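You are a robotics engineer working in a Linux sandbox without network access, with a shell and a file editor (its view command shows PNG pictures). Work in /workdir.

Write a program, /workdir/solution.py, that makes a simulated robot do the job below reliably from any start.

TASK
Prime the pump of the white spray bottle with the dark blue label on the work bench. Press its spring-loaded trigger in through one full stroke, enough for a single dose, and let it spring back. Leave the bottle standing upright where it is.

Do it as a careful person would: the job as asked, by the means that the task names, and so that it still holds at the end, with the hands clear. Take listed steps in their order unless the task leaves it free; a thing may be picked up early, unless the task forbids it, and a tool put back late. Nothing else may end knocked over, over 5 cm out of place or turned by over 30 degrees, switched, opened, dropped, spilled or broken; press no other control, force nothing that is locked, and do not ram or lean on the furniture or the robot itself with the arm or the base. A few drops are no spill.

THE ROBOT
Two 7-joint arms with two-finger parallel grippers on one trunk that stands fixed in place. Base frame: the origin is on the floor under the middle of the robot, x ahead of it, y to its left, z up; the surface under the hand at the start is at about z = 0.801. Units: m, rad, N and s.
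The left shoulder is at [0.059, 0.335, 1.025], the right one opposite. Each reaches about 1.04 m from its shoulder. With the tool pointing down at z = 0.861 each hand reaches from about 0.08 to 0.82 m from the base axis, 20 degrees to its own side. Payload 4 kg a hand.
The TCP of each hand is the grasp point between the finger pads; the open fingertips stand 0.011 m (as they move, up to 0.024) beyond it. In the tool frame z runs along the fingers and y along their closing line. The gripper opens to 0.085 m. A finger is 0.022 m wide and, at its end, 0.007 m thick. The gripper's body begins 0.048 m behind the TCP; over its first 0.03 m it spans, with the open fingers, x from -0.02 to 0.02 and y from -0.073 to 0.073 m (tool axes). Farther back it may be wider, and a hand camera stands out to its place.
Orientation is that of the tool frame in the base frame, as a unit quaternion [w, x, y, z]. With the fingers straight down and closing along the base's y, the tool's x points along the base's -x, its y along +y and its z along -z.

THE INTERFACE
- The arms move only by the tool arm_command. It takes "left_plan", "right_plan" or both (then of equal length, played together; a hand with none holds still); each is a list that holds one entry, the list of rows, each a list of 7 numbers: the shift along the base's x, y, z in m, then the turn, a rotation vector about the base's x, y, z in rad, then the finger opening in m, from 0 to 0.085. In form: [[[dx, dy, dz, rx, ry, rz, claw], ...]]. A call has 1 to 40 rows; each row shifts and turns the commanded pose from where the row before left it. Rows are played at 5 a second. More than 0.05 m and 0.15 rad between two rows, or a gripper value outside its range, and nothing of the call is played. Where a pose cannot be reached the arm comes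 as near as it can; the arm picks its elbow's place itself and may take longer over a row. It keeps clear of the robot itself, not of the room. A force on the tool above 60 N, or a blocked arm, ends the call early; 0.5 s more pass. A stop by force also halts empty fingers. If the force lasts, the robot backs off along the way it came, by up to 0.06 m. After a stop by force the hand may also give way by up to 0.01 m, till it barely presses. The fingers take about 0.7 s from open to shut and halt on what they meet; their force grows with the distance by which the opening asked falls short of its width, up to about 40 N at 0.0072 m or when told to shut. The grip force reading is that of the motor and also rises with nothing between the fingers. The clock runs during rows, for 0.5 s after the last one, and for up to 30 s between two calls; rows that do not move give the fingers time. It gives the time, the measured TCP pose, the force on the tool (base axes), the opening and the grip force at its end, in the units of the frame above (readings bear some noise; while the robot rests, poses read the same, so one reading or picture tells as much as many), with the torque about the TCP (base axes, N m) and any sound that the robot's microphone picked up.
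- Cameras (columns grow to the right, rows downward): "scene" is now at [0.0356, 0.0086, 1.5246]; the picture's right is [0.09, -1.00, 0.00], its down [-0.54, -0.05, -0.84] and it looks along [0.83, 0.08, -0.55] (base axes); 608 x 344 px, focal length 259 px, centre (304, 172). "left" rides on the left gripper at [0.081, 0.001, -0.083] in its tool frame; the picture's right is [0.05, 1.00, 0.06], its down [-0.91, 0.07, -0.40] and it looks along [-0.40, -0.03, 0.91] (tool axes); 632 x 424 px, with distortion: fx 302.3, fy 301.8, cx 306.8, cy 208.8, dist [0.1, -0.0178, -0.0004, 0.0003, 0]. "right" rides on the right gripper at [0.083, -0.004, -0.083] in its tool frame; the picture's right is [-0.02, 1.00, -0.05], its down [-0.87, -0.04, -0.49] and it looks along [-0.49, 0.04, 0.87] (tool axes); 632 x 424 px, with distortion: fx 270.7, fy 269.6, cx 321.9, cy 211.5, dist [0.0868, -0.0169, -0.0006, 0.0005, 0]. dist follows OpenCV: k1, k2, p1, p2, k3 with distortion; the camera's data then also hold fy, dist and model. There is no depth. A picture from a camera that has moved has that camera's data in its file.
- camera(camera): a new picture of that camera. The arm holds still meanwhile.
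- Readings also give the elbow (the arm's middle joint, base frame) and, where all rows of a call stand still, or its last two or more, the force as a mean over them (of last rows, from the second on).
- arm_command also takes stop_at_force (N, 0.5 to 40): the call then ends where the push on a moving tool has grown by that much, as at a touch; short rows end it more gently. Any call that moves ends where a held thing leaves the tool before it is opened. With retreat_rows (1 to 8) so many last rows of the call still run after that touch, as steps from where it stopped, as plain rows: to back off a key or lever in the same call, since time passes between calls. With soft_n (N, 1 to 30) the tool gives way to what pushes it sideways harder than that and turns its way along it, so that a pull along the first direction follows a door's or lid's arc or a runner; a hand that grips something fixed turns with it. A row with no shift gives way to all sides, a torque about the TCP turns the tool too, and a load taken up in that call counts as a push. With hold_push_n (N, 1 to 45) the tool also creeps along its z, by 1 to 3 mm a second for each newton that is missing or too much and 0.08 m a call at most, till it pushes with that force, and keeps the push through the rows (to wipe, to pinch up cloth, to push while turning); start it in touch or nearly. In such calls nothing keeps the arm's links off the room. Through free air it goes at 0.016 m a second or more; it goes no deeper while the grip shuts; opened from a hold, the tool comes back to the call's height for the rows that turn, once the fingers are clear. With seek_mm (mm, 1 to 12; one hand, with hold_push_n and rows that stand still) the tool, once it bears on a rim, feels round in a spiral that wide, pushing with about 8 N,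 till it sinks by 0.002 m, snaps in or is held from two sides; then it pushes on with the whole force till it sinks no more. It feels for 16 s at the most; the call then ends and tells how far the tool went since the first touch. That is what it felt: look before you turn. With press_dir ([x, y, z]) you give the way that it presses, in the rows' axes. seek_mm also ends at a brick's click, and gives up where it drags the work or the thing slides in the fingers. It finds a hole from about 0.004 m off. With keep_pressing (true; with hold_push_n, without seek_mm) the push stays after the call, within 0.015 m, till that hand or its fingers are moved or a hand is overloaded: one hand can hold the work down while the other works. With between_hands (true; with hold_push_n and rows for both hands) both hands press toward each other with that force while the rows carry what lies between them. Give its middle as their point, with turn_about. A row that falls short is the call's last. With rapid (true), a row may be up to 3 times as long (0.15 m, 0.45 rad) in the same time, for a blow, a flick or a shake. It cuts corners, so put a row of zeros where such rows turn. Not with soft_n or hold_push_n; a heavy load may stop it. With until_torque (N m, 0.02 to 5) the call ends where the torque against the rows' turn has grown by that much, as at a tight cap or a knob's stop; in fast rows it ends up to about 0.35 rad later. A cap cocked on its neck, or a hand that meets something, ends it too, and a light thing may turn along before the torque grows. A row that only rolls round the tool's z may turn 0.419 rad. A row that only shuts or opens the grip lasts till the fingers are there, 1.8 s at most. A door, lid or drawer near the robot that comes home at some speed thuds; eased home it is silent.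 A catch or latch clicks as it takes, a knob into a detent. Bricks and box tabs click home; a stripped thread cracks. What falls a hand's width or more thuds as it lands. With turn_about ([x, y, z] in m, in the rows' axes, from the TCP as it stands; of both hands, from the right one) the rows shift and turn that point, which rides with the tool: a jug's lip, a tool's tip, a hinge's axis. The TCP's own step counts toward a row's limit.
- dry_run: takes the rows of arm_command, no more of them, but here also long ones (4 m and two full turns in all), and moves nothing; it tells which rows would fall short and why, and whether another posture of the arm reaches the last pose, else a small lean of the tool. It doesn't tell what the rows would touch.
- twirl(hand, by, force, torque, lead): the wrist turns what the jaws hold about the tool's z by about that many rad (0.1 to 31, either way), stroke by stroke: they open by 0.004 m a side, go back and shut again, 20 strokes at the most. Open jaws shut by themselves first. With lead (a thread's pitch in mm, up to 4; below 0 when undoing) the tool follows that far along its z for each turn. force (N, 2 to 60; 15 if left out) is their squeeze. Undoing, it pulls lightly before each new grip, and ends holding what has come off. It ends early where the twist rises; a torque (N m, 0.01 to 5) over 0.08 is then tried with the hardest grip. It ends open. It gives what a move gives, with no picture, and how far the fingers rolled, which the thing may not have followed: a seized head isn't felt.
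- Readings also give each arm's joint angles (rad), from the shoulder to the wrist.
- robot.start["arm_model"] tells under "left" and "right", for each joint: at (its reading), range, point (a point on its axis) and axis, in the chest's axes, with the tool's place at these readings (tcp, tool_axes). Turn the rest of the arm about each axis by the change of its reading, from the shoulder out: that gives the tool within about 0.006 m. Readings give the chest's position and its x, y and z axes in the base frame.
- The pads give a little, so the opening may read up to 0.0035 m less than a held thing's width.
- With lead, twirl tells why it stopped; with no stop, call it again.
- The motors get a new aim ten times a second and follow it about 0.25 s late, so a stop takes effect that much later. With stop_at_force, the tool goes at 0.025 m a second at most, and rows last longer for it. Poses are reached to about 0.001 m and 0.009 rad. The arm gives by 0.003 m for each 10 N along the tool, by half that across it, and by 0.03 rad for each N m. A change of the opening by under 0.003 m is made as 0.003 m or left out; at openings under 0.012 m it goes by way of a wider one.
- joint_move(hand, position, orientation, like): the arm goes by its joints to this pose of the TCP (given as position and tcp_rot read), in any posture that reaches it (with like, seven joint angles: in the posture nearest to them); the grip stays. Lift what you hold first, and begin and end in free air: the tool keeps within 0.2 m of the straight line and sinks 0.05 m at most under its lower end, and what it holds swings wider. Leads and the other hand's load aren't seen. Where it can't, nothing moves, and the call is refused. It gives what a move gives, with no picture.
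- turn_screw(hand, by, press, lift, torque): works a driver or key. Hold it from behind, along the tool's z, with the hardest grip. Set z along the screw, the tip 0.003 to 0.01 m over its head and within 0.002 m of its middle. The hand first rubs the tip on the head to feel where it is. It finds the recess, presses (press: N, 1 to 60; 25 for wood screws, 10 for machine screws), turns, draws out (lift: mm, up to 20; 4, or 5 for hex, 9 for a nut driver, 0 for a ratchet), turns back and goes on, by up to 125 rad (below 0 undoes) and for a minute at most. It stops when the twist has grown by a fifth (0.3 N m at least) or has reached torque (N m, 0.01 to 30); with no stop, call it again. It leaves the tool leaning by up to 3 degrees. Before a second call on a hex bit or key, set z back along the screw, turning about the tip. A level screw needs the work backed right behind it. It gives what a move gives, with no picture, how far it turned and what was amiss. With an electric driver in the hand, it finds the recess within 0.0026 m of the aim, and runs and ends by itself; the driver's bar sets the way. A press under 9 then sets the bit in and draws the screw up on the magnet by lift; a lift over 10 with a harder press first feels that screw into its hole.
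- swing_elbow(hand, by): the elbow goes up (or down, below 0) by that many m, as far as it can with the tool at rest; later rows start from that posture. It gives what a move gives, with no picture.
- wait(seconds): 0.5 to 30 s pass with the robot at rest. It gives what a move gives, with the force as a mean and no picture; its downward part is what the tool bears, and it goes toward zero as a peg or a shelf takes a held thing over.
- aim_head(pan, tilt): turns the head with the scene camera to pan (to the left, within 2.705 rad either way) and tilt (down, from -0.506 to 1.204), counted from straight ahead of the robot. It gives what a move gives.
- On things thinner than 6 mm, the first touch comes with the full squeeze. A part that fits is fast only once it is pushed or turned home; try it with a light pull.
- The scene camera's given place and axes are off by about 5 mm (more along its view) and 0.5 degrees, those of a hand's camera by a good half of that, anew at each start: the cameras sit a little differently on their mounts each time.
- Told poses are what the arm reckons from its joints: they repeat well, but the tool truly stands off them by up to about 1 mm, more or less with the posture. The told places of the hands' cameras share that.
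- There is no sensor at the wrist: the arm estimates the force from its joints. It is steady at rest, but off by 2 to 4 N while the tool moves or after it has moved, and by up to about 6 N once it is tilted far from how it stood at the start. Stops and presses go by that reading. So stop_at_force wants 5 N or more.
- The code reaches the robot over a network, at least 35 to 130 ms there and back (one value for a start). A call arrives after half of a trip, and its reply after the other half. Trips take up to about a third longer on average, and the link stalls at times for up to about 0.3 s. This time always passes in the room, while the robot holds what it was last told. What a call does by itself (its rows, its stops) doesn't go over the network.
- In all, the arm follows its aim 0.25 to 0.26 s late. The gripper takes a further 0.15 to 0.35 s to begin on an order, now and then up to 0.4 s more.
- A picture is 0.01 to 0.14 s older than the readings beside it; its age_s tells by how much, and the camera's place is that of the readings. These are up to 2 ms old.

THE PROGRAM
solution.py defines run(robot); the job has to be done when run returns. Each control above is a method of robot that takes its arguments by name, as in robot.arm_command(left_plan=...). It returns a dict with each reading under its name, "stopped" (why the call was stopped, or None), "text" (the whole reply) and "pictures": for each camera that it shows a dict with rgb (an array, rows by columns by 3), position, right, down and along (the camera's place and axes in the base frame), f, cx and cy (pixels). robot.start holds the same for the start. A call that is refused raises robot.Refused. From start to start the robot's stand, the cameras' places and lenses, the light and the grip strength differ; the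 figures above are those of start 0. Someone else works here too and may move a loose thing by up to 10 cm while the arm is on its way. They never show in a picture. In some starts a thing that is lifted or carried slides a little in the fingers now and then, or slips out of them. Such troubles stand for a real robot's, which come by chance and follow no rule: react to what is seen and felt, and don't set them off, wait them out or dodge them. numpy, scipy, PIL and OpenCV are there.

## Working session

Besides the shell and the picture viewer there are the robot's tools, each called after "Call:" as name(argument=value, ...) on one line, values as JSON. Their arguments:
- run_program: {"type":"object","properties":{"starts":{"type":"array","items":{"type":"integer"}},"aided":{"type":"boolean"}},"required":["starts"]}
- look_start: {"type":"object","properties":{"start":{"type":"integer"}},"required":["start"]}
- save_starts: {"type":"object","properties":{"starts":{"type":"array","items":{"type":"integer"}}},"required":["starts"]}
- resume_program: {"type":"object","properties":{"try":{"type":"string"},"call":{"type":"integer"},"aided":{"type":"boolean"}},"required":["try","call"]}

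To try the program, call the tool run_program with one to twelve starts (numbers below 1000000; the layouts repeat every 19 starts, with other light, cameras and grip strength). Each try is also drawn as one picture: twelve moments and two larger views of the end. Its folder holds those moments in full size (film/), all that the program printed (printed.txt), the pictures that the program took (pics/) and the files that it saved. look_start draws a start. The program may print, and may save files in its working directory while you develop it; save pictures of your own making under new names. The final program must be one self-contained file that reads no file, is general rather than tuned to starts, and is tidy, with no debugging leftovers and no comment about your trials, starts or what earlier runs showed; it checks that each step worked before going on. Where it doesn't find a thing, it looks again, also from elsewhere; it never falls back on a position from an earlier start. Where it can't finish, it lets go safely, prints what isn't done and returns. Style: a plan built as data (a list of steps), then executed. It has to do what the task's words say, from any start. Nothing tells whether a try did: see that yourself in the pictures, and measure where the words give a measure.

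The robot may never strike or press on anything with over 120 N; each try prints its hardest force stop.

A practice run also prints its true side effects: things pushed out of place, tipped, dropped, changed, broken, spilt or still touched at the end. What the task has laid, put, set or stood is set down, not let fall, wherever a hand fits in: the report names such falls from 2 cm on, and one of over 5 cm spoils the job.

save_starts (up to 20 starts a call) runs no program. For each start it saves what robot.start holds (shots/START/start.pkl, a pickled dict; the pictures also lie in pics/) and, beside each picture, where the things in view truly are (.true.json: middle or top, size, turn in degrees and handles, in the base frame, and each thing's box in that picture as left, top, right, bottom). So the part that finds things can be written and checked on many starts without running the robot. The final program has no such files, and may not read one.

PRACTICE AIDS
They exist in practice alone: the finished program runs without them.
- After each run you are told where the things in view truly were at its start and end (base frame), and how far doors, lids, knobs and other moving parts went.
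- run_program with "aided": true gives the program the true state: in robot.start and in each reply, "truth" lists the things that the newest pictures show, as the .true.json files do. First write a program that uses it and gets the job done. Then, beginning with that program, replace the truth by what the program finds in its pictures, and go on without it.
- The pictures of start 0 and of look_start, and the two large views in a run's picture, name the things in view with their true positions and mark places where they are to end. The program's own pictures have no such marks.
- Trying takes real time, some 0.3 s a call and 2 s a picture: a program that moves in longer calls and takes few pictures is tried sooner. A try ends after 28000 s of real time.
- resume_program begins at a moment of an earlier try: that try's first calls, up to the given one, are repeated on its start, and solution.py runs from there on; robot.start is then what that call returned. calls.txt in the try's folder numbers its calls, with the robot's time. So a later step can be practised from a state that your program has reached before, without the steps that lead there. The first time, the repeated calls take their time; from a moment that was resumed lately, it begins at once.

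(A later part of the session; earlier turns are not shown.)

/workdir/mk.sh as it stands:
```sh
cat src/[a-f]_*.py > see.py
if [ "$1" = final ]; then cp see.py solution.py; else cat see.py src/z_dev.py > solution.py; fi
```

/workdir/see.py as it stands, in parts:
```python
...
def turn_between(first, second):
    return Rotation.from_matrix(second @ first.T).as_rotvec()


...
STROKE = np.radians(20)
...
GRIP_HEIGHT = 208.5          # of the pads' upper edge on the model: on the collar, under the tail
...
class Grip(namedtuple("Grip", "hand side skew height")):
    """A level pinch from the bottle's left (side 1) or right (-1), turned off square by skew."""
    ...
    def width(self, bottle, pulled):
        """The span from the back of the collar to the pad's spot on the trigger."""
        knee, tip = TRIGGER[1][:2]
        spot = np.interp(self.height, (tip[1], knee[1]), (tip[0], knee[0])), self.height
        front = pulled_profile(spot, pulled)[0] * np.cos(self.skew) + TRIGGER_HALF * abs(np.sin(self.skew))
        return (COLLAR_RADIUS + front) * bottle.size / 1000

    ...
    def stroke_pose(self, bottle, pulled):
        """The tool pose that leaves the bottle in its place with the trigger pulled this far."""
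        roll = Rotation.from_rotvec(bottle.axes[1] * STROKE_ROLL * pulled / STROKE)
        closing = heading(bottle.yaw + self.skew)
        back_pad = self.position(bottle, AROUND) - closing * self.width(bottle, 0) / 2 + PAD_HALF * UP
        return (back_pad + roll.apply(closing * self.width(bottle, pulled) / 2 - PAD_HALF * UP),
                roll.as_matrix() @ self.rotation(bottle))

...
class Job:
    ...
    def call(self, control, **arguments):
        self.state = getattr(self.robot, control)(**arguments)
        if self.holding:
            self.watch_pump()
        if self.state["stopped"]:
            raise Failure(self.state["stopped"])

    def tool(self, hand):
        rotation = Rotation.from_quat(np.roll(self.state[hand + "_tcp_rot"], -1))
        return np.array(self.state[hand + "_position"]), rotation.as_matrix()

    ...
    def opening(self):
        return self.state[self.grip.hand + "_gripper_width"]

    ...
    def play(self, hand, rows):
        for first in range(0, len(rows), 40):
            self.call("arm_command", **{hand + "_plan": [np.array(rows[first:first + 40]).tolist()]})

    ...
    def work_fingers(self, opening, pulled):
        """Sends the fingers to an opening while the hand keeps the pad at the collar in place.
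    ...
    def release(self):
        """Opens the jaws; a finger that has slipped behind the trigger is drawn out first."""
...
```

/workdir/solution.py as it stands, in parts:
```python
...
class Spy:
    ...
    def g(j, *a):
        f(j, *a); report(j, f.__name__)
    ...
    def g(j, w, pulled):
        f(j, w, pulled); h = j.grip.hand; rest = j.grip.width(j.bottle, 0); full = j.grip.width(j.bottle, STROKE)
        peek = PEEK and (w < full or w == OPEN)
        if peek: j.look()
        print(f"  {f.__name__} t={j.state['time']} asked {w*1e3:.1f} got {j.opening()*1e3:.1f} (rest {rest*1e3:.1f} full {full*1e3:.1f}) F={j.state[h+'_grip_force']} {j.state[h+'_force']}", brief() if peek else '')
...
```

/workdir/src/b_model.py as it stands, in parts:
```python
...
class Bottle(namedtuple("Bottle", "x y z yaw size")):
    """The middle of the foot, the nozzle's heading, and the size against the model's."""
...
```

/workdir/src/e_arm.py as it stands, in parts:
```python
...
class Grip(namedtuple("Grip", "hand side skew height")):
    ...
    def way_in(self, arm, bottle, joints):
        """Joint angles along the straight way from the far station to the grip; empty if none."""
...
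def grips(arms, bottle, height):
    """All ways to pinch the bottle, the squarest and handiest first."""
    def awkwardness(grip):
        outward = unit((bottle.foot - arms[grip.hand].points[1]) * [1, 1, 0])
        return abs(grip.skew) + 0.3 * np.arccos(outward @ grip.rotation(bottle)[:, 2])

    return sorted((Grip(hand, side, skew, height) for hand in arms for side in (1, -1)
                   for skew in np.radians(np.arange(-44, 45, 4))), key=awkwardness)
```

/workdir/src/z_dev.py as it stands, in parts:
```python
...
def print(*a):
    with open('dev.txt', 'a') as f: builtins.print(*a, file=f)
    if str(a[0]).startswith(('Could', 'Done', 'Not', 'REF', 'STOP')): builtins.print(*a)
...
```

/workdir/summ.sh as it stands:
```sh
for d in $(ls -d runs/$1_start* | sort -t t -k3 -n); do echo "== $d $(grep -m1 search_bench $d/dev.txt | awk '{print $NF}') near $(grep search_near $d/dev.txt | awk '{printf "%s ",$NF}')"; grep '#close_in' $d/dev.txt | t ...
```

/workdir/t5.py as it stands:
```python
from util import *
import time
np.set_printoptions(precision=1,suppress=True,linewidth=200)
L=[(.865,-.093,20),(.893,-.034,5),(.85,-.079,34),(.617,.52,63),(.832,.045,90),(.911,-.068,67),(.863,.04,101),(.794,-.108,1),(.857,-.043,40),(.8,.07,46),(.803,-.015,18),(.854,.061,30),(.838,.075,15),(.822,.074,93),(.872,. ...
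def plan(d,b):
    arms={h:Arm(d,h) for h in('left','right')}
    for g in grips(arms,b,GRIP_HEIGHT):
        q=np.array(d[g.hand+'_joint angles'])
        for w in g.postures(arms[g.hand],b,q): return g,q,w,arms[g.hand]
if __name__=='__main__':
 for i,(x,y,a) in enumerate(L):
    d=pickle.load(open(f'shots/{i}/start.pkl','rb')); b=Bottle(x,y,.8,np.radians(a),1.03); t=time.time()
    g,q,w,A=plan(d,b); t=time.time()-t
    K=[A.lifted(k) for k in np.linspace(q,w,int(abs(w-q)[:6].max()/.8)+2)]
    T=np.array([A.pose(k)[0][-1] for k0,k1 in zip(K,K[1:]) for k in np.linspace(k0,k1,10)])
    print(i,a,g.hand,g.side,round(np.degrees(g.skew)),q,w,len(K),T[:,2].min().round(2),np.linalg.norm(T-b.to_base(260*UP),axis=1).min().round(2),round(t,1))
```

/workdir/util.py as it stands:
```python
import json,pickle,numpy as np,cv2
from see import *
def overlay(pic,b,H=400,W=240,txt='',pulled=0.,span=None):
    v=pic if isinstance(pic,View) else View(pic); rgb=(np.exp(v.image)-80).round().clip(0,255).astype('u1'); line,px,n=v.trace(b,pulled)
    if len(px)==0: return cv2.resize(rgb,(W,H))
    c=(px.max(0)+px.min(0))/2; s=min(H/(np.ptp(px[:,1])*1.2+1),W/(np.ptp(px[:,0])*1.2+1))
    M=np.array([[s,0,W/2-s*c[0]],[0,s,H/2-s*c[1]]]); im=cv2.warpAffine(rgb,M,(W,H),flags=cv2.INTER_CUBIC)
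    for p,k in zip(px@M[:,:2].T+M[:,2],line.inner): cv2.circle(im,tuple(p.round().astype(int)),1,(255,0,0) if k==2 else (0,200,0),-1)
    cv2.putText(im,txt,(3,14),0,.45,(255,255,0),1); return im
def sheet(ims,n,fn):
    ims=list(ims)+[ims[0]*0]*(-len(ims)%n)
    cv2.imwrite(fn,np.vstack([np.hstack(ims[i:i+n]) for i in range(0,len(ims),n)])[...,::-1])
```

```bash
cd /workdir && nproc && cat > t6.py <<'EOF'
from t5 import *
from multiprocessing import Pool
def one(i):
    x,y,a=L[i]; d=pickle.load(open(f'shots/{i}/start.pkl','rb')); out=[]
    for r,t in [(0,0),(.05,0)]+[(.1,k*np.pi/4) for k in range(8)]:
        p=plan(d,Bottle(x+r*np.cos(t),y+r*np.sin(t),.8,np.radians(a),1.03))
        out.append(f'{p[0].hand[0]}{round(np.degrees(p[0].skew)):3d}' if p else ' ---')
    return f'{i:2d} {a:4d} '+'  '.join(out)
with Pool(4) as P: print('\n'.join(P.map(one,range(19))))
EOF
time OMP_NUM_THREADS=1 python3 t6.py
```

```text
2
 0   20 l  0  l 12  l 32  l 16  l  0  l  0  l  0  l  0  l  8  l 32
 1    5 l 20  l 32   ---  l 36  l 20  l  8  l  0  l  8  l 24  r-44
 2   34 l  0  l  0  l  8  l  0  l  0  l  0  l  0  l  0  l  0  l  4
 3   63 l  0  l  0  l  0  l  0  l  0  l  0  l  0  l  0  l  0  l  0
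 4   90 l  0  l  0  l  0  l  0  l  0  r  0  l  0  r  0  r  0  r  0
 5   67 l  0  l  0  r 20  l  0  l  0  l  0  l  0  l  0  l  0  r  0
 6  101 r  0  r  0  r  0  r  0  r  0  r  0  r  0  r  0  r  0  r  0
 7    1 l  8  l 16  l 28  l 20  l  8  l  0  l  0  l  0  l 12  l 24
 8   40 l  0  l  0  l  0  l  0  l  0  l  0  l  0  l  0  l  0  l  0
 9   46 l  0  l  0  l  0  l  0  l  0  l  0  l  0  l  0  l  0  l  0
10   18 l  0  l  0  l  8  l  4  l  0  l  0  l  0  l  0  l  0  l  4
11   30 l  0  l  0  l  8  l  4  l  0  l  0  l  0  l  0  l  0  l  0
12   15 l  0  l  8  l 20  l 16  l  4  l  0  l  0  l  0  l  0  l 12
13   93 l  0  l  0  l  0  l  0  l  0  r  0  l  0  r  0  r  0  r  0
14    8 l 12  l 24  l 36  l 28  l 16  l  4  l  0  l  0  l 16  l 28
15   -9 r -8  r-20  r-28  r-24  r -8  r  0  r  0  r -4  r-12  r-24
16   40 l  0  l  0  l  0  l  0  l  0  l  0  l  0  l  0  l  0  l  0
17   41 l  0  l  0  l  0  l  0  l  0  l  0  l  0  l  0  l  0  l  0
18   88 r  0  r  0  r  0  l  0  l  0  l  0  r  0  r  0  r  0  r  0
real	0m3.477s
user	0m6.490s
sys	0m0.056s
```

```bash
cd /workdir && sh mk.sh && cat >> solution.py <<'EOF'
_grips = grips
def grips(*a): return [g for g in _grips(*a) if g.skew > np.radians(31) and g.hand == 'left']
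EOF
python3 -c "import solution"
```

```text
(no output)
```

Call:
run_program(starts=[1,11,14], aided=true)

```text
start 1: the program ran to its end; ended at 77 s after 42 calls; force stops 0; side effects: none; picture: runs/017_start1/film.png
truly, at the start (base frame, m): rechargeable cell middle [0.578, -0.476, 0.815], turned -47.0 degrees; rechargeable cell middle [0.552, -0.501, 0.815], turned -47.0 degrees; card in a pouch middle [0.673, -0.426, 0.809], turned -47.0 degrees; rechargeable cell middle [0.525, -0.526, 0.815], turned -47.0 degrees; blunt pencil middle [0.745, -0.231, 0.812], turned -166.0 degrees; alkaline cell middle [0.499, -0.55, 0.815], turned -47.0 degrees; blunt pencil middle [0.774, -0.294, 0.812], turned -135.0 degrees; alkaline cell middle [0.473, -0.575, 0.815], turned -47.0 degrees; blunt pencil middle [0.802, -0.315, 0.812], turned -130.0 degrees; cell test key middle [0.577, -0.601, 0.831], slid to -0.0 (shut 0.0, open 0.003); cell tester middle [0.606, -0.602, 0.818], turned -137.0 degrees
truly, at the end (base frame, m): spray bottle trigger middle [0.932, -0.047, 1.043], turned to -0.0 degrees (shut 0.0, open 20.0); spray bottle middle [0.895, -0.037, 0.949], turned 164.0 degrees; expired card middle [1.012, -0.009, 0.809], turned -173.0 degrees; expired card middle [0.971, -0.101, 0.809], turned -130.0 degrees; badge picture middle [0.912, -0.166, 0.809], turned -148.0 degrees; alkaline cell middle [0.473, -0.575, 0.815], turned -47.0 degrees; alkaline cell middle [0.499, -0.55, 0.815], turned -47.0 degrees; ink pad middle [0.302, -0.6, 0.814], turned -137.0 degrees; rechargeable cell middle [0.525, -0.526, 0.815], turned -47.0 degrees; badge picture middle [0.867, -0.201, 0.809], turned -132.0 degrees; rechargeable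 cell middle [0.552, -0.501, 0.815], turned -47.0 degrees; expired card middle [1.111, 0.045, 0.809], turned -143.0 degrees; blunt pencil middle [0.745, -0.231, 0.812], turned -166.0 degrees; rechargeable cell middle [0.578, -0.476, 0.815], turned -47.0 degrees; cell test key middle [0.577, -0.601, 0.831], slid to -0.0 (shut 0.0, open 0.003); paid stamp middle [0.221, -0.675, 0.847], turned -137.0 degrees
truly, parts that move: cell test key slides from 0 (shut) to 3 (open) mm: -0 at the start, -0 to -0 on the way, -0 at the end; spray bottle trigger turns from 0 (shut) to 20 (open) degrees: -0 at the start, -0 to -0 on the way, -0 at the end
REFUSED joint_move it found no way there; nothing moved [ 0.04  0.74  0.25  1.53  0.98 -1.43 -0.68]
STOPPED stopped in row 6 (left hand): the held thing left the tool; the commanded pose is now the measured one
Done: the trigger went through one stroke and sprang back, and the bottle stands.

start 11: the program ran to its end; ended at 52 s after 31 calls; force stops 0; side effects: none; picture: runs/017_start11/film.png
truly, at the start (base frame, m): 
truly, at the end (base frame, m): spray bottle trigger middle [0.888, 0.069, 1.023], turned to -0.0 degrees (shut 0.0, open 20.0); spray bottle middle [0.853, 0.068, 0.937], turned -179.0 degrees; badge picture middle [0.88, -0.046, 0.809], turned -139.0 degrees; blunt pencil middle [0.756, -0.128, 0.812], turned -144.0 degrees; expired card middle [0.953, 0.044, 0.809], turned -80.0 degrees; expired card middle [0.985, 0.14, 0.809], turned -70.0 degrees; badge picture middle [0.857, -0.103, 0.809], turned -139.0 degrees; ink pad middle [0.362, -0.58, 0.814], turned -128.0 degrees; alkaline cell middle [0.528, -0.53, 0.815], turned -38.0 degrees; paid stamp middle [0.294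, -0.667, 0.847], turned -128.0 degrees; alkaline cell middle [0.55, -0.502, 0.815], turned -38.0 degrees; rechargeable cell middle [0.573, -0.474, 0.815], turned -38.0 degrees; blunt pencil middle [0.767, -0.195, 0.812], turned -143.0 degrees; rechargeable cell middle [0.595, -0.445, 0.815], turned -38.0 degrees; mobile phone middle [0.513, -0.648, 0.813], turned -122.0 degrees; badge shell middle [0.982, -0.067, 0.81], turned -154.0 degrees
truly, parts that move: spray bottle trigger turns from 0 (shut) to 20 (open) degrees: -0 at the start, -0 to -0 on the way, -0 at the end
REFUSED joint_move it found no way there; nothing moved [-0.28  0.6  -0.44  2.13  0.48 -1.38  0.15]
STOPPED stopped in row 6 (left hand): the held thing left the tool; the commanded pose is now the measured one
Done: the trigger went through one stroke and sprang back, and the bottle stands.

start 14: the program ran to its end; ended at 52 s after 31 calls; force stops 0; side effects: none; picture: runs/017_start14/film.png
truly, at the start (base frame, m): blunt pencil middle [0.7, -0.223, 0.795], turned -144.0 degrees; blunt pencil middle [0.765, -0.235, 0.795], turned -135.0 degrees; card in a pouch middle [0.687, -0.363, 0.792], turned -43.0 degrees; rechargeable cell middle [0.596, -0.42, 0.799], turned -43.0 degrees; blunt pencil middle [0.8, -0.236, 0.795], turned -133.0 degrees; rechargeable cell middle [0.571, -0.446, 0.799], turned -43.0 degrees; rechargeable cell middle [0.547, -0.473, 0.799], turned -43.0 degrees; spray bottle middle [0.872, 0.051, 0.921], turned -172.0 degrees; alkaline cell middle [0.522, -0.499, 0.799], turned -43.0 degrees; card in a pouch middle [0.867, -0.257, 0.792], turned -43.0 degrees; badge picture middle [0.891, -0.155, 0.792], turned -153.0 degrees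; badge picture middle [0.892, -0.103, 0.792], turned -133.0 degrees; alkaline cell middle [0.498, -0.525, 0.799], turned -43.0 degrees
truly, at the end (base frame, m): spray bottle trigger middle [0.917, 0.038, 1.008], turned to -0.0 degrees (shut 0.0, open 20.0); spray bottle middle [0.883, 0.05, 0.921], turned 160.0 degrees; expired card middle [1.005, 0.067, 0.792], turned -94.0 degrees; expired card middle [1.039, 0.146, 0.792], turned 175.0 degrees; expired card middle [0.935, -0.038, 0.792], turned -120.0 degrees; badge picture middle [0.892, -0.103, 0.792], turned -133.0 degrees; ink pad middle [0.329, -0.563, 0.798], turned -133.0 degrees; alkaline cell middle [0.498, -0.525, 0.799], turned -43.0 degrees; alkaline cell middle [0.522, -0.499, 0.799], turned -43.0 degrees; paid stamp middle [0.254, -0.643, 0.831], turned -133.0 degrees; rechargeable cell middle [0.547, -0.473, 0.799], turned -43.0 degrees; expired card middle [1.13, 0.234, 0.792], turned 178.0 degrees; mobile phone middle [0.473, -0.642, 0.796], turned -127.0 degrees; rechargeable cell middle [0.571, -0.446, 0.799], turned -43.0 degrees; cell test key middle [0.604, -0.544, 0.815], slid to -0.0 (shut 0.0, open 0.003)
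truly, parts that move: cell test key slides from 0 (shut) to 3 (open) mm: -0 at the start, -0 to -0 on the way, -0 at the end; spray bottle trigger turns from 0 (shut) to 20 (open) degrees: -0 at the start, -0 to -0 on the way, -0 at the end
REFUSED joint_move it found no way there; nothing moved [-0.58  0.76 -0.49  1.61  1.34 -1.2  -0.45]
STOPPED stopped in row 6 (left hand): the held thing left the tool; the commanded pose is now the measured one
Done: the trigger went through one stroke and sprang back, and the bottle stands.
```

```bash
cd /workdir && sh summ.sh 017
```

```text
== runs/017_start1 0.5 near 0.77 0.8 
 5.5 1.076 m=[0.8, 0.78, 0.83] err=[-0.6 -0.4 -1. ] 0.4 left 1 32 q=[ 0.3  1.2  0.2  0.9  0.9 -1.  -0.9]
REFUSED joint_move it found no way there; nothing moved [ 0.04  0.74  0.25  1.53  0.98 -1.43 -0.68]
  64.6 asked 66.6 got 67.2 (rest 60.6 full 50.3) F=0.0 [0.2, 0.4, -1.6] 
STOPPED stopped in row 6 (left hand): the held thing left the tool; the commanded pose is now the measured one
# heard click
  67.9 asked 39.3 got 39.0 (rest 60.6 full 50.3) F=0.1 [1.9, 1.8, -1.2] (-0.0, [0.928, -0.046, 1.067], [0.895, -0.037, 0.949], 164.0, 0, [0.808, 1.09])
== runs/017_start11 0.6 near 0.78 0.73 
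 29.8 0.985 m=[0.84, 0.85, 0.85] err=[ 0.3 -1.  -0.2] -0.1 left 1 32 q=[-0.   1.  -0.4  1.5  0.4 -0.9  0.1]
REFUSED joint_move it found no way there; nothing moved [-0.28  0.6  -0.44  2.13  0.48 -1.38  0.15]
  38.2 asked 61.4 got 61.1 (rest 55.4 full 46.0) F=0.1 [5.1, -3.2, -1.3] 
STOPPED stopped in row 6 (left hand): the held thing left the tool; the commanded pose is now the measured one
# heard click
  42.0 asked 35.0 got 35.6 (rest 55.4 full 46.0) F=0.0 [5.0, -4.0, -1.9] (-0.0, [0.884, 0.069, 1.045], [0.853, 0.068, 0.937], -179.0, 0, [0.808, 1.066])
== runs/017_start14 0.59 near 0.8 0.8 
 7.7 1.003 m=[0.78, 0.78, 0.82] err=[ 0.1 -1.8 -0.6] 0.2 left 1 32 q=[-0.1  1.2 -0.4  1.1  1.3 -0.8 -0.6]
REFUSED joint_move it found no way there; nothing moved [-0.58  0.76 -0.49  1.61  1.34 -1.2  -0.45]
  39.8 asked 62.5 got 62.6 (rest 56.5 full 46.9) F=0.0 [-2.0, 0.6, 0.9] 
STOPPED stopped in row 6 (left hand): the held thing left the tool; the commanded pose is now the measured one
# heard click
  43.0 asked 35.9 got 36.4 (rest 56.5 full 46.9) F=0.0 [-2.9, 1.7, 2.2] (-0.0, [0.913, 0.04, 1.03], [0.883, 0.05, 0.921], 160.0, 0, [0.792, 1.051])
```

```bash
cd /workdir && tail -12 runs/017_start14/calls.txt; python3 - <<'EOF'
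import pickle
L=pickle.load(open('runs/017_start14/log.pkl','rb'))
b=[l for l in L if l[0]=='step' and l[1]=='close_in'][-1][2]
src=open('see.py').read()
src+=f'''
def run(robot):
    j = Job.__new__(Job); j.robot = robot; j.state = robot.start; j.holding = False
    j.bottle = Bottle(*{[float(x) for x in b]}); j.grip = Grip('left', 1, np.radians(32), GRIP_HEIGHT)
    def now():
        t = {{x['name']: x for x in robot.camera(camera='left').get('truth', [])}}
        return t.get('spray bottle trigger', {{}}).get('now'), t.get('spray bottle', {{}}).get('yaw'), t.get('spray bottle', {{}}).get('tilt')
    position, rotation = j.grip.stroke_pose(j.bottle, STROKE)
    here, turned = j.tool('left')
    step = np.r_[position - here, turn_between(turned, rotation)]
    print(j.opening(), now())
    j.play('left', [[*step, j.grip.width(j.bottle, STROKE) - 0.011]])
    print(j.state['time'], j.opening(), j.state['left_grip_force'], [now() for i in range(16)])
'''
open('solution.py','w').write(src)
EOF
```

```text
19 36.1 s arm_command
20 36.2 s camera
21 37.4 s arm_command
22 39.8 s arm_command
23 41.2 s arm_command
24 43.0 s arm_command
25 43.1 s camera
26 44.2 s wait
27 45.2 s arm_command
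28 48.8 s arm_command
29 52.0 s arm_command
30 52.1 s camera
```

Call:
resume_program(try="017_start14", call=22, aided=true)

```text
start 14: the program crashed; ended at 42 s after 2 calls; force stops 0; side effects: spray cleaner was pushed out of place; the hand isn't clear of spray cleaner trigger; picture: runs/018_start14/film.png
truly, at the start (base frame, m): blunt pencil middle [0.7, -0.223, 0.795], turned -144.0 degrees; blunt pencil middle [0.765, -0.235, 0.795], turned -135.0 degrees; card in a pouch middle [0.687, -0.363, 0.792], turned -43.0 degrees; rechargeable cell middle [0.596, -0.42, 0.799], turned -43.0 degrees; blunt pencil middle [0.8, -0.236, 0.795], turned -133.0 degrees; rechargeable cell middle [0.571, -0.446, 0.799], turned -43.0 degrees; rechargeable cell middle [0.547, -0.473, 0.799], turned -43.0 degrees; spray bottle middle [0.872, 0.051, 0.921], turned -172.0 degrees; alkaline cell middle [0.522, -0.499, 0.799], turned -43.0 degrees; card in a pouch middle [0.867, -0.257, 0.792], turned -43.0 degrees; badge picture middle [0.891, -0.155, 0.792], turned -153.0 degrees; badge picture middle [0.892, -0.103, 0.792], turned -133.0 degrees; alkaline cell middle [0.498, -0.525, 0.799], turned -43.0 degrees
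truly, at the end (base frame, m): spray bottle trigger middle [0.914, 0.03, 1.008], turned to -0.0 degrees (shut 0.0, open 20.0); spray bottle middle [0.883, 0.047, 0.921], turned 151.0 degrees; expired card middle [0.935, -0.038, 0.792], turned -120.0 degrees; expired card middle [1.005, 0.067, 0.792], turned -94.0 degrees; badge picture middle [0.892, -0.103, 0.792], turned -133.0 degrees; expired card middle [1.039, 0.146, 0.792], turned 175.0 degrees; badge shell middle [0.953, -0.131, 0.794], turned -131.0 degrees; badge picture middle [0.891, -0.155, 0.792], turned -153.0 degrees; card divider middle [1.064, -0.043, 0.792], turned -131.0 degrees; badge shell middle [0.957, -0.185, 0.794], turned -98.0 degrees; blunt pencil middle [0.8, -0.236, 0.795], turned -133.0 degrees; blunt pencil middle [0.765, -0.235, 0.795], turned -135.0 degrees; card in a pouch middle [0.867, -0.257, 0.792], turned -43.0 degrees; expired card middle [1.13, 0.234, 0.792], turned 178.0 degrees; blunt pencil middle [0.7, -0.223, 0.795], turned -144.0 degrees; card divider middle [1.202, 0.114, 0.792], turned -133.0 degrees
truly, parts that move: cell test key slides from 0 (shut) to 3 (open) mm: -0 at the start, -0 to -0 on the way, -0 at the end; spray bottle trigger turns from 0 (shut) to 20 (open) degrees: -0 at the start, -0 to -0 on the way, -0 at the end
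0.0626 (-0.0, -172.0, 0)
Traceback (most recent call last):
  File "solution.py", line 805, in run
    j.play('left', [[*step, j.grip.width(j.bottle, STROKE) - 0.011]])
    ~~~~~~^^^^^^^^^^^^^^^^^^^^^^^^^^^^^^^^^^^^^^^^^^^^^^^^^^^^^^^^^^^
  File "solution.py", line 578, in play
    self.call("arm_command", **{hand + "_plan": [np.array(rows[first:first + 40]).tolist()]})
    ~~~~~~~~~^^^^^^^^^^^^^^^^^^^^^^^^^^^^^^^^^^^^^^^^^^^^^^^^^^^^^^^^^^^^^^^^^^^^^^^^^^^^^^^^
  File "solution.py", line 555, in call
    raise Failure(self.state["stopped"])
<run_path>.Failure: stopped in row 1 (left hand): the held thing left the tool; the commanded pose is now the measured one
```

```bash
cd /workdir && ls runs/018_start14/pics runs/010_start1/pics | grep png; python3 - <<'EOF'
import glob
from PIL import Image
fs=sorted(glob.glob('runs/018_start14/pics/*left.png'))[-1:]+sorted(glob.glob('runs/017_start14/pics/*left.png'))[-2:-1]
gs=sorted(glob.glob('runs/010_start1/pics/*left.png'))[-4:-1:2]
ims=[Image.open(f) for f in fs+gs]
W,H=ims[0].size
o=Image.new('RGB',(2*W,2*H))
for i,m in enumerate(ims): o.paste(m,((i%2)*W,(i//2)*H))
o.save('v/b.png')
EOF
```

```text
000_left.png
000_right.png
000_scene.png
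001_scene.png
011_scene.png
015_scene.png
019_scene.png
030_left.png
033_left.png
035_left.png
037_left.png
040_left.png
047_left.png
049_left.png
055_left.png
030_left.png
```

View /workdir/v/b.png

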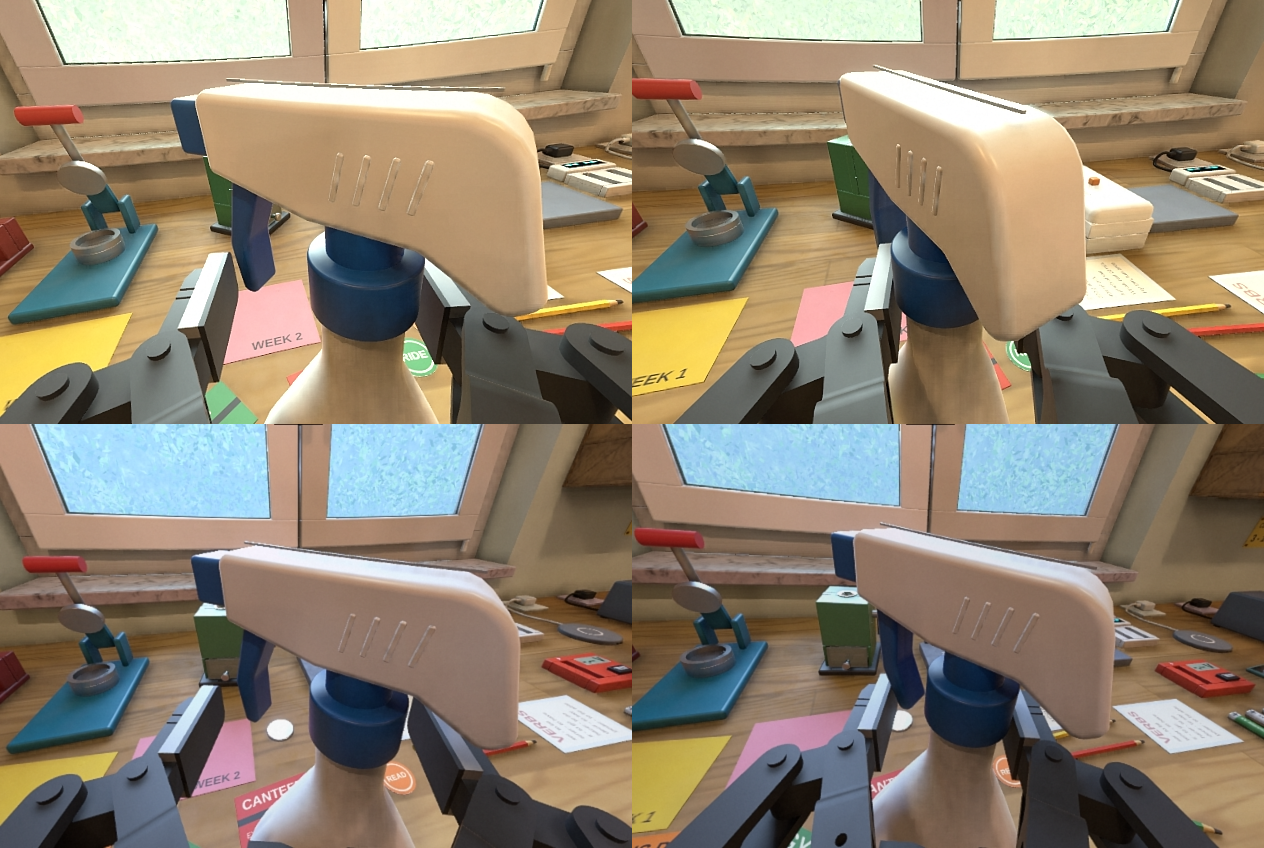

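```bash
cd /workdir && cat > mkexp.py <<'EOF'
import pickle, sys
run, skew, deeper, under, up = sys.argv[1], *map(float, sys.argv[2:6])
L=pickle.load(open(f'runs/{run}/log.pkl','rb'))
b=[l for l in L if l[0]=='step' and l[1]=='close_in'][-1][2]
src=open('see.py').read()
src+=f'''
def run(robot):
    j = Job.__new__(Job); j.robot = robot; j.state = robot.start; j.holding = False
    j.bottle = Bottle(*{[float(x) for x in b]}); j.grip = Grip('left', 1, np.radians({skew}), GRIP_HEIGHT + {up})
    d = j.grip.rotation(j.bottle)[:, 2] * {deeper} / 1000
    j.bottle = j.bottle._replace(x=j.bottle.x + d[0], y=j.bottle.y + d[1])
    def now():
        t = {{x['name']: x for x in robot.camera(camera='left').get('truth', [])}}
        return t.get('spray bottle trigger', {{}}).get('now'), t.get('spray bottle', {{}}).get('yaw'), t.get('spray bottle', {{}}).get('tilt')
    j.work_fingers(j.grip.width(j.bottle, 0) + 0.006, 0)
    print(j.opening(), now())
    j.work_fingers(j.grip.width(j.bottle, STROKE) - {under} / 1000, STROKE)
    print(j.opening(), j.state['left_grip_force'], j.state.get('heard'), [now() for i in range(2)])
    j.call('wait', seconds=1); print(j.opening(), now())
    j.release(); print(now())
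'''
open('solution.py','w').write(src)
EOF
python3 mkexp.py 017_start14 32 7 11 0
```

```text
(no output)
```

Call:
resume_program(try="017_start14", call=22, aided=true)

```text
start 14: the program ran to its end; ended at 55 s after 12 calls; force stops 0; side effects: spray cleaner was pushed out of place; picture: runs/019_start14/film.png
truly, at the start (base frame, m): blunt pencil middle [0.7, -0.223, 0.795], turned -144.0 degrees; blunt pencil middle [0.765, -0.235, 0.795], turned -135.0 degrees; card in a pouch middle [0.687, -0.363, 0.792], turned -43.0 degrees; rechargeable cell middle [0.596, -0.42, 0.799], turned -43.0 degrees; blunt pencil middle [0.8, -0.236, 0.795], turned -133.0 degrees; rechargeable cell middle [0.571, -0.446, 0.799], turned -43.0 degrees; rechargeable cell middle [0.547, -0.473, 0.799], turned -43.0 degrees; spray bottle middle [0.872, 0.051, 0.921], turned -172.0 degrees; alkaline cell middle [0.522, -0.499, 0.799], turned -43.0 degrees; card in a pouch middle [0.867, -0.257, 0.792], turned -43.0 degrees; badge picture middle [0.891, -0.155, 0.792], turned -153.0 degrees; badge picture middle [0.892, -0.103, 0.792], turned -133.0 degrees; alkaline cell middle [0.498, -0.525, 0.799], turned -43.0 degrees
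truly, at the end (base frame, m): spray bottle trigger middle [0.907, 0.027, 1.008], turned to -0.0 degrees (shut 0.0, open 20.0); spray bottle middle [0.878, 0.047, 0.921], turned 144.0 degrees; expired card middle [0.935, -0.038, 0.792], turned -120.0 degrees; expired card middle [1.005, 0.067, 0.792], turned -94.0 degrees; badge picture middle [0.892, -0.103, 0.792], turned -133.0 degrees; expired card middle [1.039, 0.146, 0.792], turned 175.0 degrees; badge shell middle [0.953, -0.131, 0.794], turned -131.0 degrees; badge picture middle [0.891, -0.155, 0.792], turned -153.0 degrees; card divider middle [1.064, -0.043, 0.792], turned -131.0 degrees; badge shell middle [0.957, -0.185, 0.794], turned -98.0 degrees; blunt pencil middle [0.8, -0.236, 0.795], turned -133.0 degrees; expired card middle [1.13, 0.234, 0.792], turned 178.0 degrees; blunt pencil middle [0.765, -0.235, 0.795], turned -135.0 degrees; blunt pencil middle [0.7, -0.223, 0.795], turned -144.0 degrees; card in a pouch middle [0.867, -0.257, 0.792], turned -43.0 degrees; card divider middle [1.202, 0.114, 0.792], turned -133.0 degrees
truly, parts that move: spray bottle trigger turns from 0 (shut) to 20 (open) degrees: -0 at the start, -0 to -0 on the way, -0 at the end
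0.0626 (-0.0, -172.0, 0)
0.0364 0.5 None [(-0.0, 145.0, 0), (-0.0, 145.0, 0)]
0.0364 (-0.0, 145.0, 0)
(-0.0, 144.0, 0)
```

```bash
cd /workdir && tail -12 runs/017_start11/calls.txt | head -5; python3 mkexp.py 017_start11 24 0 11 0
```

```text
19 34.7 s arm_command
20 34.8 s camera
21 36.0 s arm_command
22 38.2 s arm_command
23 40.2 s arm_command
```

Call:
resume_program(try="017_start11", call=21, aided=true)

```text
start 11: the program ran to its end; ended at 45 s after 9 calls; force stops 0; side effects: the hand isn't clear of spray cleaner trigger; picture: runs/020_start11/film.png
truly, at the start (base frame, m): 
truly, at the end (base frame, m): spray bottle trigger middle [0.878, 0.079, 1.023], turned to -0.0 degrees (shut 0.0, open 20.0); spray bottle middle [0.847, 0.064, 0.937], turned -154.0 degrees; expired card middle [0.953, 0.044, 0.809], turned -80.0 degrees; badge picture middle [0.88, -0.046, 0.809], turned -139.0 degrees; expired card middle [0.985, 0.14, 0.809], turned -70.0 degrees; badge picture middle [0.857, -0.103, 0.809], turned -139.0 degrees; badge shell middle [0.982, -0.067, 0.81], turned -154.0 degrees; blunt pencil middle [0.756, -0.128, 0.812], turned -144.0 degrees; badge shell middle [0.906, -0.148, 0.81], turned -150.0 degrees; expired card middle [1.067, 0.156, 0.809], turned -120.0 degrees; card divider middle [1.069, -0.023, 0.809], turned -86.0 degrees; blunt pencil middle [0.767, -0.195, 0.812], turned -143.0 degrees; blunt pencil middle [0.809, -0.232, 0.812], turned -129.0 degrees; card in a pouch middle [0.875, -0.233, 0.809], turned -38.0 degrees; expired card middle [1.13, 0.239, 0.809], turned -134.0 degrees; card divider middle [1.181, 0.162, 0.809], turned -128.0 degrees
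truly, parts that move: spray bottle trigger turns from 0 (shut) to 20 (open) degrees: -0 at the start, -0 to 20 on the way, -0 at the end
0.0644 (-0.0, -150.0, 0)
0.0455 18.0 click [(20.0, -159.0, 1), (20.0, -159.0, 1)]
0.0455 (20.0, -159.0, 1)
(-0.0, -154.0, 0)
```

```bash
cd /workdir && python3 mkexp.py 017_start11 32 0 11 5
```

```text
(no output)
```

Call:
resume_program(try="017_start11", call=21, aided=true)

```text
start 11: the program ran to its end; ended at 49 s after 11 calls; force stops 0; side effects: none; picture: runs/021_start11/film.png
truly, at the start (base frame, m): 
truly, at the end (base frame, m): spray bottle trigger middle [0.887, 0.071, 1.023], turned to -0.0 degrees (shut 0.0, open 20.0); spray bottle middle [0.852, 0.067, 0.937], turned -174.0 degrees; expired card middle [0.953, 0.044, 0.809], turned -80.0 degrees; badge picture middle [0.88, -0.046, 0.809], turned -139.0 degrees; expired card middle [0.985, 0.14, 0.809], turned -70.0 degrees; badge picture middle [0.857, -0.103, 0.809], turned -139.0 degrees; blunt pencil middle [0.756, -0.128, 0.812], turned -144.0 degrees; badge shell middle [0.982, -0.067, 0.81], turned -154.0 degrees; badge shell middle [0.906, -0.148, 0.81], turned -150.0 degrees; expired card middle [1.067, 0.156, 0.809], turned -120.0 degrees; blunt pencil middle [0.767, -0.195, 0.812], turned -143.0 degrees; card divider middle [1.069, -0.023, 0.809], turned -86.0 degrees; blunt pencil middle [0.809, -0.232, 0.812], turned -129.0 degrees; card in a pouch middle [0.875, -0.233, 0.809], turned -38.0 degrees; ink pad middle [0.362, -0.58, 0.814], turned -128.0 degrees; expired card middle [1.13, 0.239, 0.809], turned -134.0 degrees
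truly, parts that move: spray bottle trigger turns from 0 (shut) to 20 (open) degrees: -0 at the start, -0 to -0 on the way, -0 at the end
0.0624 (-0.0, -150.0, 0)
0.0373 0.0 None [(-0.0, -174.0, 0), (-0.0, -174.0, 0)]
0.0373 (-0.0, -174.0, 0)
(-0.0, -174.0, 0)
```

Call:
save_starts(starts=[20,39,58,77,96,115,33,52,71,26,45,34,53,19,38,22,24,25,30,31])

```text
shots/20: start.pkl, pics/000_scene.true.json, pics/000_right.true.json, pics/000_left.true.json
shots/39: start.pkl, pics/000_scene.true.json, pics/000_right.true.json, pics/000_left.true.json
shots/58: start.pkl, pics/000_scene.true.json, pics/000_right.true.json, pics/000_left.true.json
shots/77: start.pkl, pics/000_scene.true.json, pics/000_right.true.json, pics/000_left.true.json
shots/96: start.pkl, pics/000_scene.true.json, pics/000_right.true.json, pics/000_left.true.json
shots/115: start.pkl, pics/000_scene.true.json, pics/000_right.true.json, pics/000_left.true.json
shots/33: start.pkl, pics/000_scene.true.json, pics/000_right.true.json, pics/000_left.true.json
shots/52: start.pkl, pics/000_scene.true.json, pics/000_right.true.json, pics/000_left.true.json
shots/71: start.pkl, pics/000_scene.true.json, pics/000_right.true.json, pics/000_left.true.json
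shots/26: start.pkl, pics/000_scene.true.json, pics/000_right.true.json, pics/000_left.true.json
shots/45: start.pkl, pics/000_scene.true.json, pics/000_right.true.json, pics/000_left.true.json
shots/34: start.pkl, pics/000_scene.true.json, pics/000_right.true.json, pics/000_left.true.json
shots/53: start.pkl, pics/000_scene.true.json, pics/000_right.true.json, pics/000_left.true.json
shots/19: start.pkl, pics/000_scene.true.json, pics/000_right.true.json, pics/000_left.true.json
shots/38: start.pkl, pics/000_scene.true.json, pics/000_right.true.json, pics/000_left.true.json
shots/22: start.pkl, pics/000_scene.true.json, pics/000_right.true.json, pics/000_left.true.json
shots/24: start.pkl, pics/000_scene.true.json, pics/000_right.true.json, pics/000_left.true.json
shots/25: start.pkl, pics/000_scene.true.json, pics/000_right.true.json, pics/000_left.true.json
shots/30: start.pkl, pics/000_scene.true.json, pics/000_right.true.json, pics/000_left.true.json
shots/31: start.pkl, pics/000_scene.true.json, pics/000_right.true.json, pics/000_left.true.json
```

```bash
cd /workdir && cat t1.py util.py
```

```text
import os; os.environ['OMP_NUM_THREADS']=os.environ['OPENBLAS_NUM_THREADS']='1'
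from util import *
import time,sys
from multiprocessing import Pool
def one(i):
    d=pickle.load(open(f'shots/{i}/start.pkl','rb')); t=time.time(); v=View(d['pictures']['scene']); b,m=search_bench(v); t=time.time()-t
    fl=refine([v],b._replace(yaw=b.yaw+np.pi),(.01,.007,.004))
    tr=[(x['centre'][:2],x['foot_top_z'][0],x['yaw']+180,round(x['size'][2]/.26,3)) for x in json.load(open(f'shots/{i}/pics/000_scene.true.json'))['things'] if x['name']=='spray bottle']
    p=dict(d['pictures']['scene']); px=v.trace(b)[1]; mask=np.zeros(p['rgb'].shape[:2],'u1'); cv2.fillConvexPoly(mask,cv2.convexHull(px.astype('i4')),1); p['rgb']=cv2.inpaint(p['rgb'],cv2.dilate(mask,np.ones((7,7))),3,0)
    b2,m2=search_bench(View(p))
    return f'{i} {i%19} {np.round(b[:3],3)} {np.degrees(wrapped(b.yaw)):.0f} {b.size:.3f} m={m:.2f} flip={v.match(fl):.2f} other={m2:.2f} t={t:.1f} {tr}',overlay(v,b,300,180,str(i))
R=Pool(2).map(one,[int(a) for a in sys.argv[1:]])
for s,_ in R: print(s)
sheet([r[1] for r in R],10,'v/a.png')
import json,pickle,numpy as np,cv2
from see import *
def overlay(pic,b,H=400,W=240,txt='',pulled=0.,span=None):
    v=pic if isinstance(pic,View) else View(pic); rgb=(np.exp(v.image)-80).round().clip(0,255).astype('u1'); line,px,n=v.trace(b,pulled)
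    if len(px)==0: return cv2.resize(rgb,(W,H))
    c=(px.max(0)+px.min(0))/2; s=min(H/(np.ptp(px[:,1])*1.2+1),W/(np.ptp(px[:,0])*1.2+1))
    M=np.array([[s,0,W/2-s*c[0]],[0,s,H/2-s*c[1]]]); im=cv2.warpAffine(rgb,M,(W,H),flags=cv2.INTER_CUBIC)
    for p,k in zip(px@M[:,:2].T+M[:,2],line.inner): cv2.circle(im,tuple(p.round().astype(int)),1,(255,0,0) if k==2 else (0,200,0),-1)
    cv2.putText(im,txt,(3,14),0,.45,(255,255,0),1); return im
def sheet(ims,n,fn):
    ims=list(ims)+[ims[0]*0]*(-len(ims)%n)
    cv2.imwrite(fn,np.vstack([np.hstack(ims[i:i+n]) for i in range(0,len(ims),n)])[...,::-1])
```

```bash
cd /workdir && sh mk.sh && python3 t1.py 20 39 58 77 96 115 33 52 71 26 45 34 53 19 38 22 24 25 30 31
```

```text
20 1 [ 0.89  -0.037  0.803] 4 1.089 m=0.53 flip=0.38 other=0.44 t=3.5 []
39 1 [ 0.894 -0.043  0.803] 4 1.089 m=0.67 flip=0.48 other=0.37 t=3.4 []
58 1 [ 0.887 -0.032  0.803] 3 1.092 m=0.54 flip=0.35 other=0.41 t=3.5 []
77 1 [ 0.879 -0.029  0.803] 5 1.090 m=0.59 flip=0.41 other=0.40 t=3.5 []
96 1 [ 0.882 -0.036  0.803] 4 1.080 m=0.55 flip=0.37 other=0.34 t=3.4 []
115 1 [ 0.898 -0.034  0.803] 4 1.105 m=0.57 flip=0.48 other=0.34 t=3.5 []
33 14 [0.876 0.046 0.801] 7 0.992 m=0.67 flip=0.50 other=0.33 t=3.4 []
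52 14 [0.844 0.055 0.801] 7 0.993 m=0.54 flip=0.49 other=0.42 t=3.4 []
71 14 [0.859 0.038 0.801] 7 0.989 m=0.59 flip=0.53 other=0.29 t=3.5 [([0.872, 0.051], 0.792, 8.0, 1.0)]
26 7 [ 0.809 -0.115  0.802] 1 1.046 m=0.59 flip=0.50 other=0.38 t=3.4 [([0.801, -0.108], 0.798, 2.0, 1.042)]
45 7 [ 0.8   -0.102  0.802] 2 1.038 m=0.69 flip=0.52 other=0.36 t=3.5 [([0.801, -0.108], 0.798, 2.0, 1.042)]
34 15 [ 0.846 -0.093  0.802] -12 1.048 m=0.55 flip=0.47 other=0.38 t=3.5 []
53 15 [ 0.854 -0.095  0.802] -8 1.054 m=0.60 flip=0.44 other=0.36 t=3.5 []
19 0 [ 0.872 -0.083  0.801] 18 0.979 m=0.66 flip=0.45 other=0.31 t=3.5 []
38 0 [ 0.832 -0.084  0.8  ] 18 0.960 m=0.57 flip=0.37 other=0.36 t=3.5 []
22 3 [0.61  0.508 0.801] 63 0.982 m=0.67 flip=0.41 other=0.32 t=3.5 [([0.617, 0.52], 0.791, 63.0, 0.992)]
24 5 [ 0.909 -0.064  0.801] 69 0.987 m=0.74 flip=0.52 other=0.46 t=3.5 []
25 6 [0.855 0.047 0.802] 101 1.027 m=0.79 flip=0.52 other=0.46 t=3.5 []
30 11 [0.848 0.086 0.801] 30 1.006 m=0.71 flip=0.49 other=0.28 t=3.5 [([0.844, 0.066], 0.808, 30.0, 0.988)]
31 12 [0.814 0.074 0.804] 15 1.118 m=0.64 flip=0.45 other=0.44 t=3.3 [([0.84, 0.075], 0.793, 16.0, 1.123)]
```

View /workdir/v/a.png

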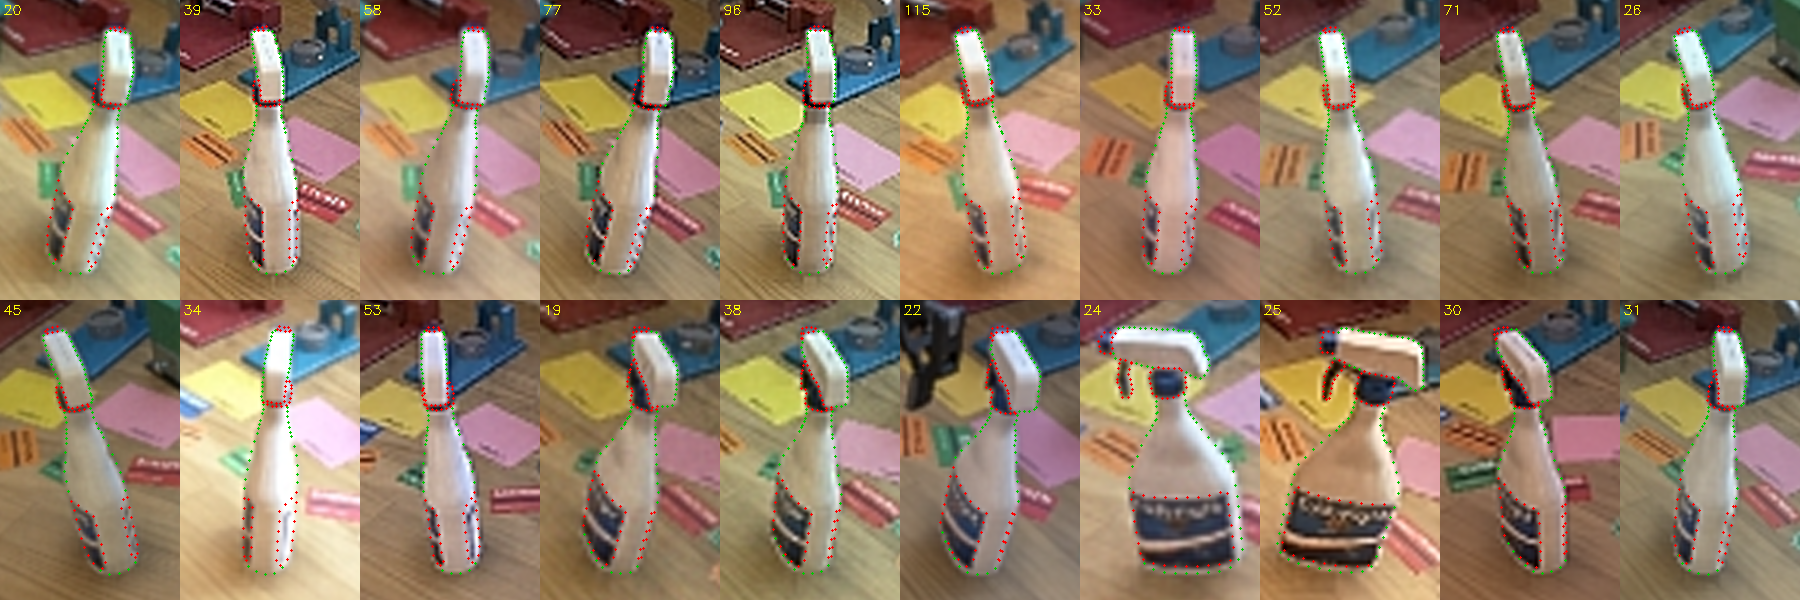

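```bash
cd /workdir && sed -i 's/np.arange(-44, 45, 4)/np.arange(-44, 45, 2)/' src/e_arm.py && sh mk.sh && cat > t7.py <<'EOF'
from t5 import *
np.set_printoptions(precision=2)
d=pickle.load(open('shots/1/start.pkl','rb')); print(d['arm_model']['left']['range'])
for x,y,a,s in [(.891,-.035,5,1.076),(.87,.051,8,1),(.8,-.108,2,1.04),(.85,-.097,-9,1.05),(.91,0,0,1),(.91,-.1,10,1),(.91,-.1,5,1),(.91,-.1,0,1),(.91,.07,0,1),(.97,0,0,1),(1.0,0,5,1)]:
    b=Bottle(x,y,.8,np.radians(a),s); t=time.time(); p=plan(d,b); t=time.time()-t
    if not p: print(x,y,a,None); continue
    g,q,w,A=p; print(x,y,a,g.hand,round(np.degrees(g.skew)),g.way_in(A,b,w)[-1],round(t,2))
EOF
python3 t7.py
```

```text
[[-3.05433, 3.05433], [-2.19911, 2.19911], [-3.05433, 3.05433], [0.03491, 2.53073], [-3.05433, 3.05433], [-2.04204, 2.04204], [-3.05433, 3.05433]]
0.891 -0.035 5 left 20 [-0.03  1.54 -1.19  0.38 -0.47  0.81  1.73] 0.07
0.87 0.051 8 left 12 [-0.17  1.56 -1.19  0.4  -0.44  1.02  1.73] 0.07
0.8 -0.108 2 left 6 [ 0.12  1.47 -0.4   0.34  1.89 -1.18 -1.34] 0.03
0.85 -0.097 -9 right -8 [-0.25  1.54 -1.19  0.43 -0.42  1.13  1.71] 0.07
0.91 0 0 left 28 [-0.06  1.57 -1.2   0.37 -0.48  0.81  1.75] 0.11
0.91 -0.1 10 left 22 [ 0.17  1.45 -0.35  0.41  1.63 -0.74 -1.17] 0.06
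0.91 -0.1 5 left 26 [ 0.18  1.47 -0.34  0.35  1.67 -0.76 -1.23] 0.03
0.91 -0.1 0 left 32 [ 0.18  1.45 -0.35  0.4   1.64 -0.74 -1.18] 0.1
0.91 0.07 0 right -30 [ 0.13  1.46 -0.34  0.38  1.68 -0.82 -1.23] 0.1
0.97 0 0 left 44 [ 0.09  1.44 -0.33  0.43  1.51 -0.63 -1.08] 0.14
1.0 0 5 None
```

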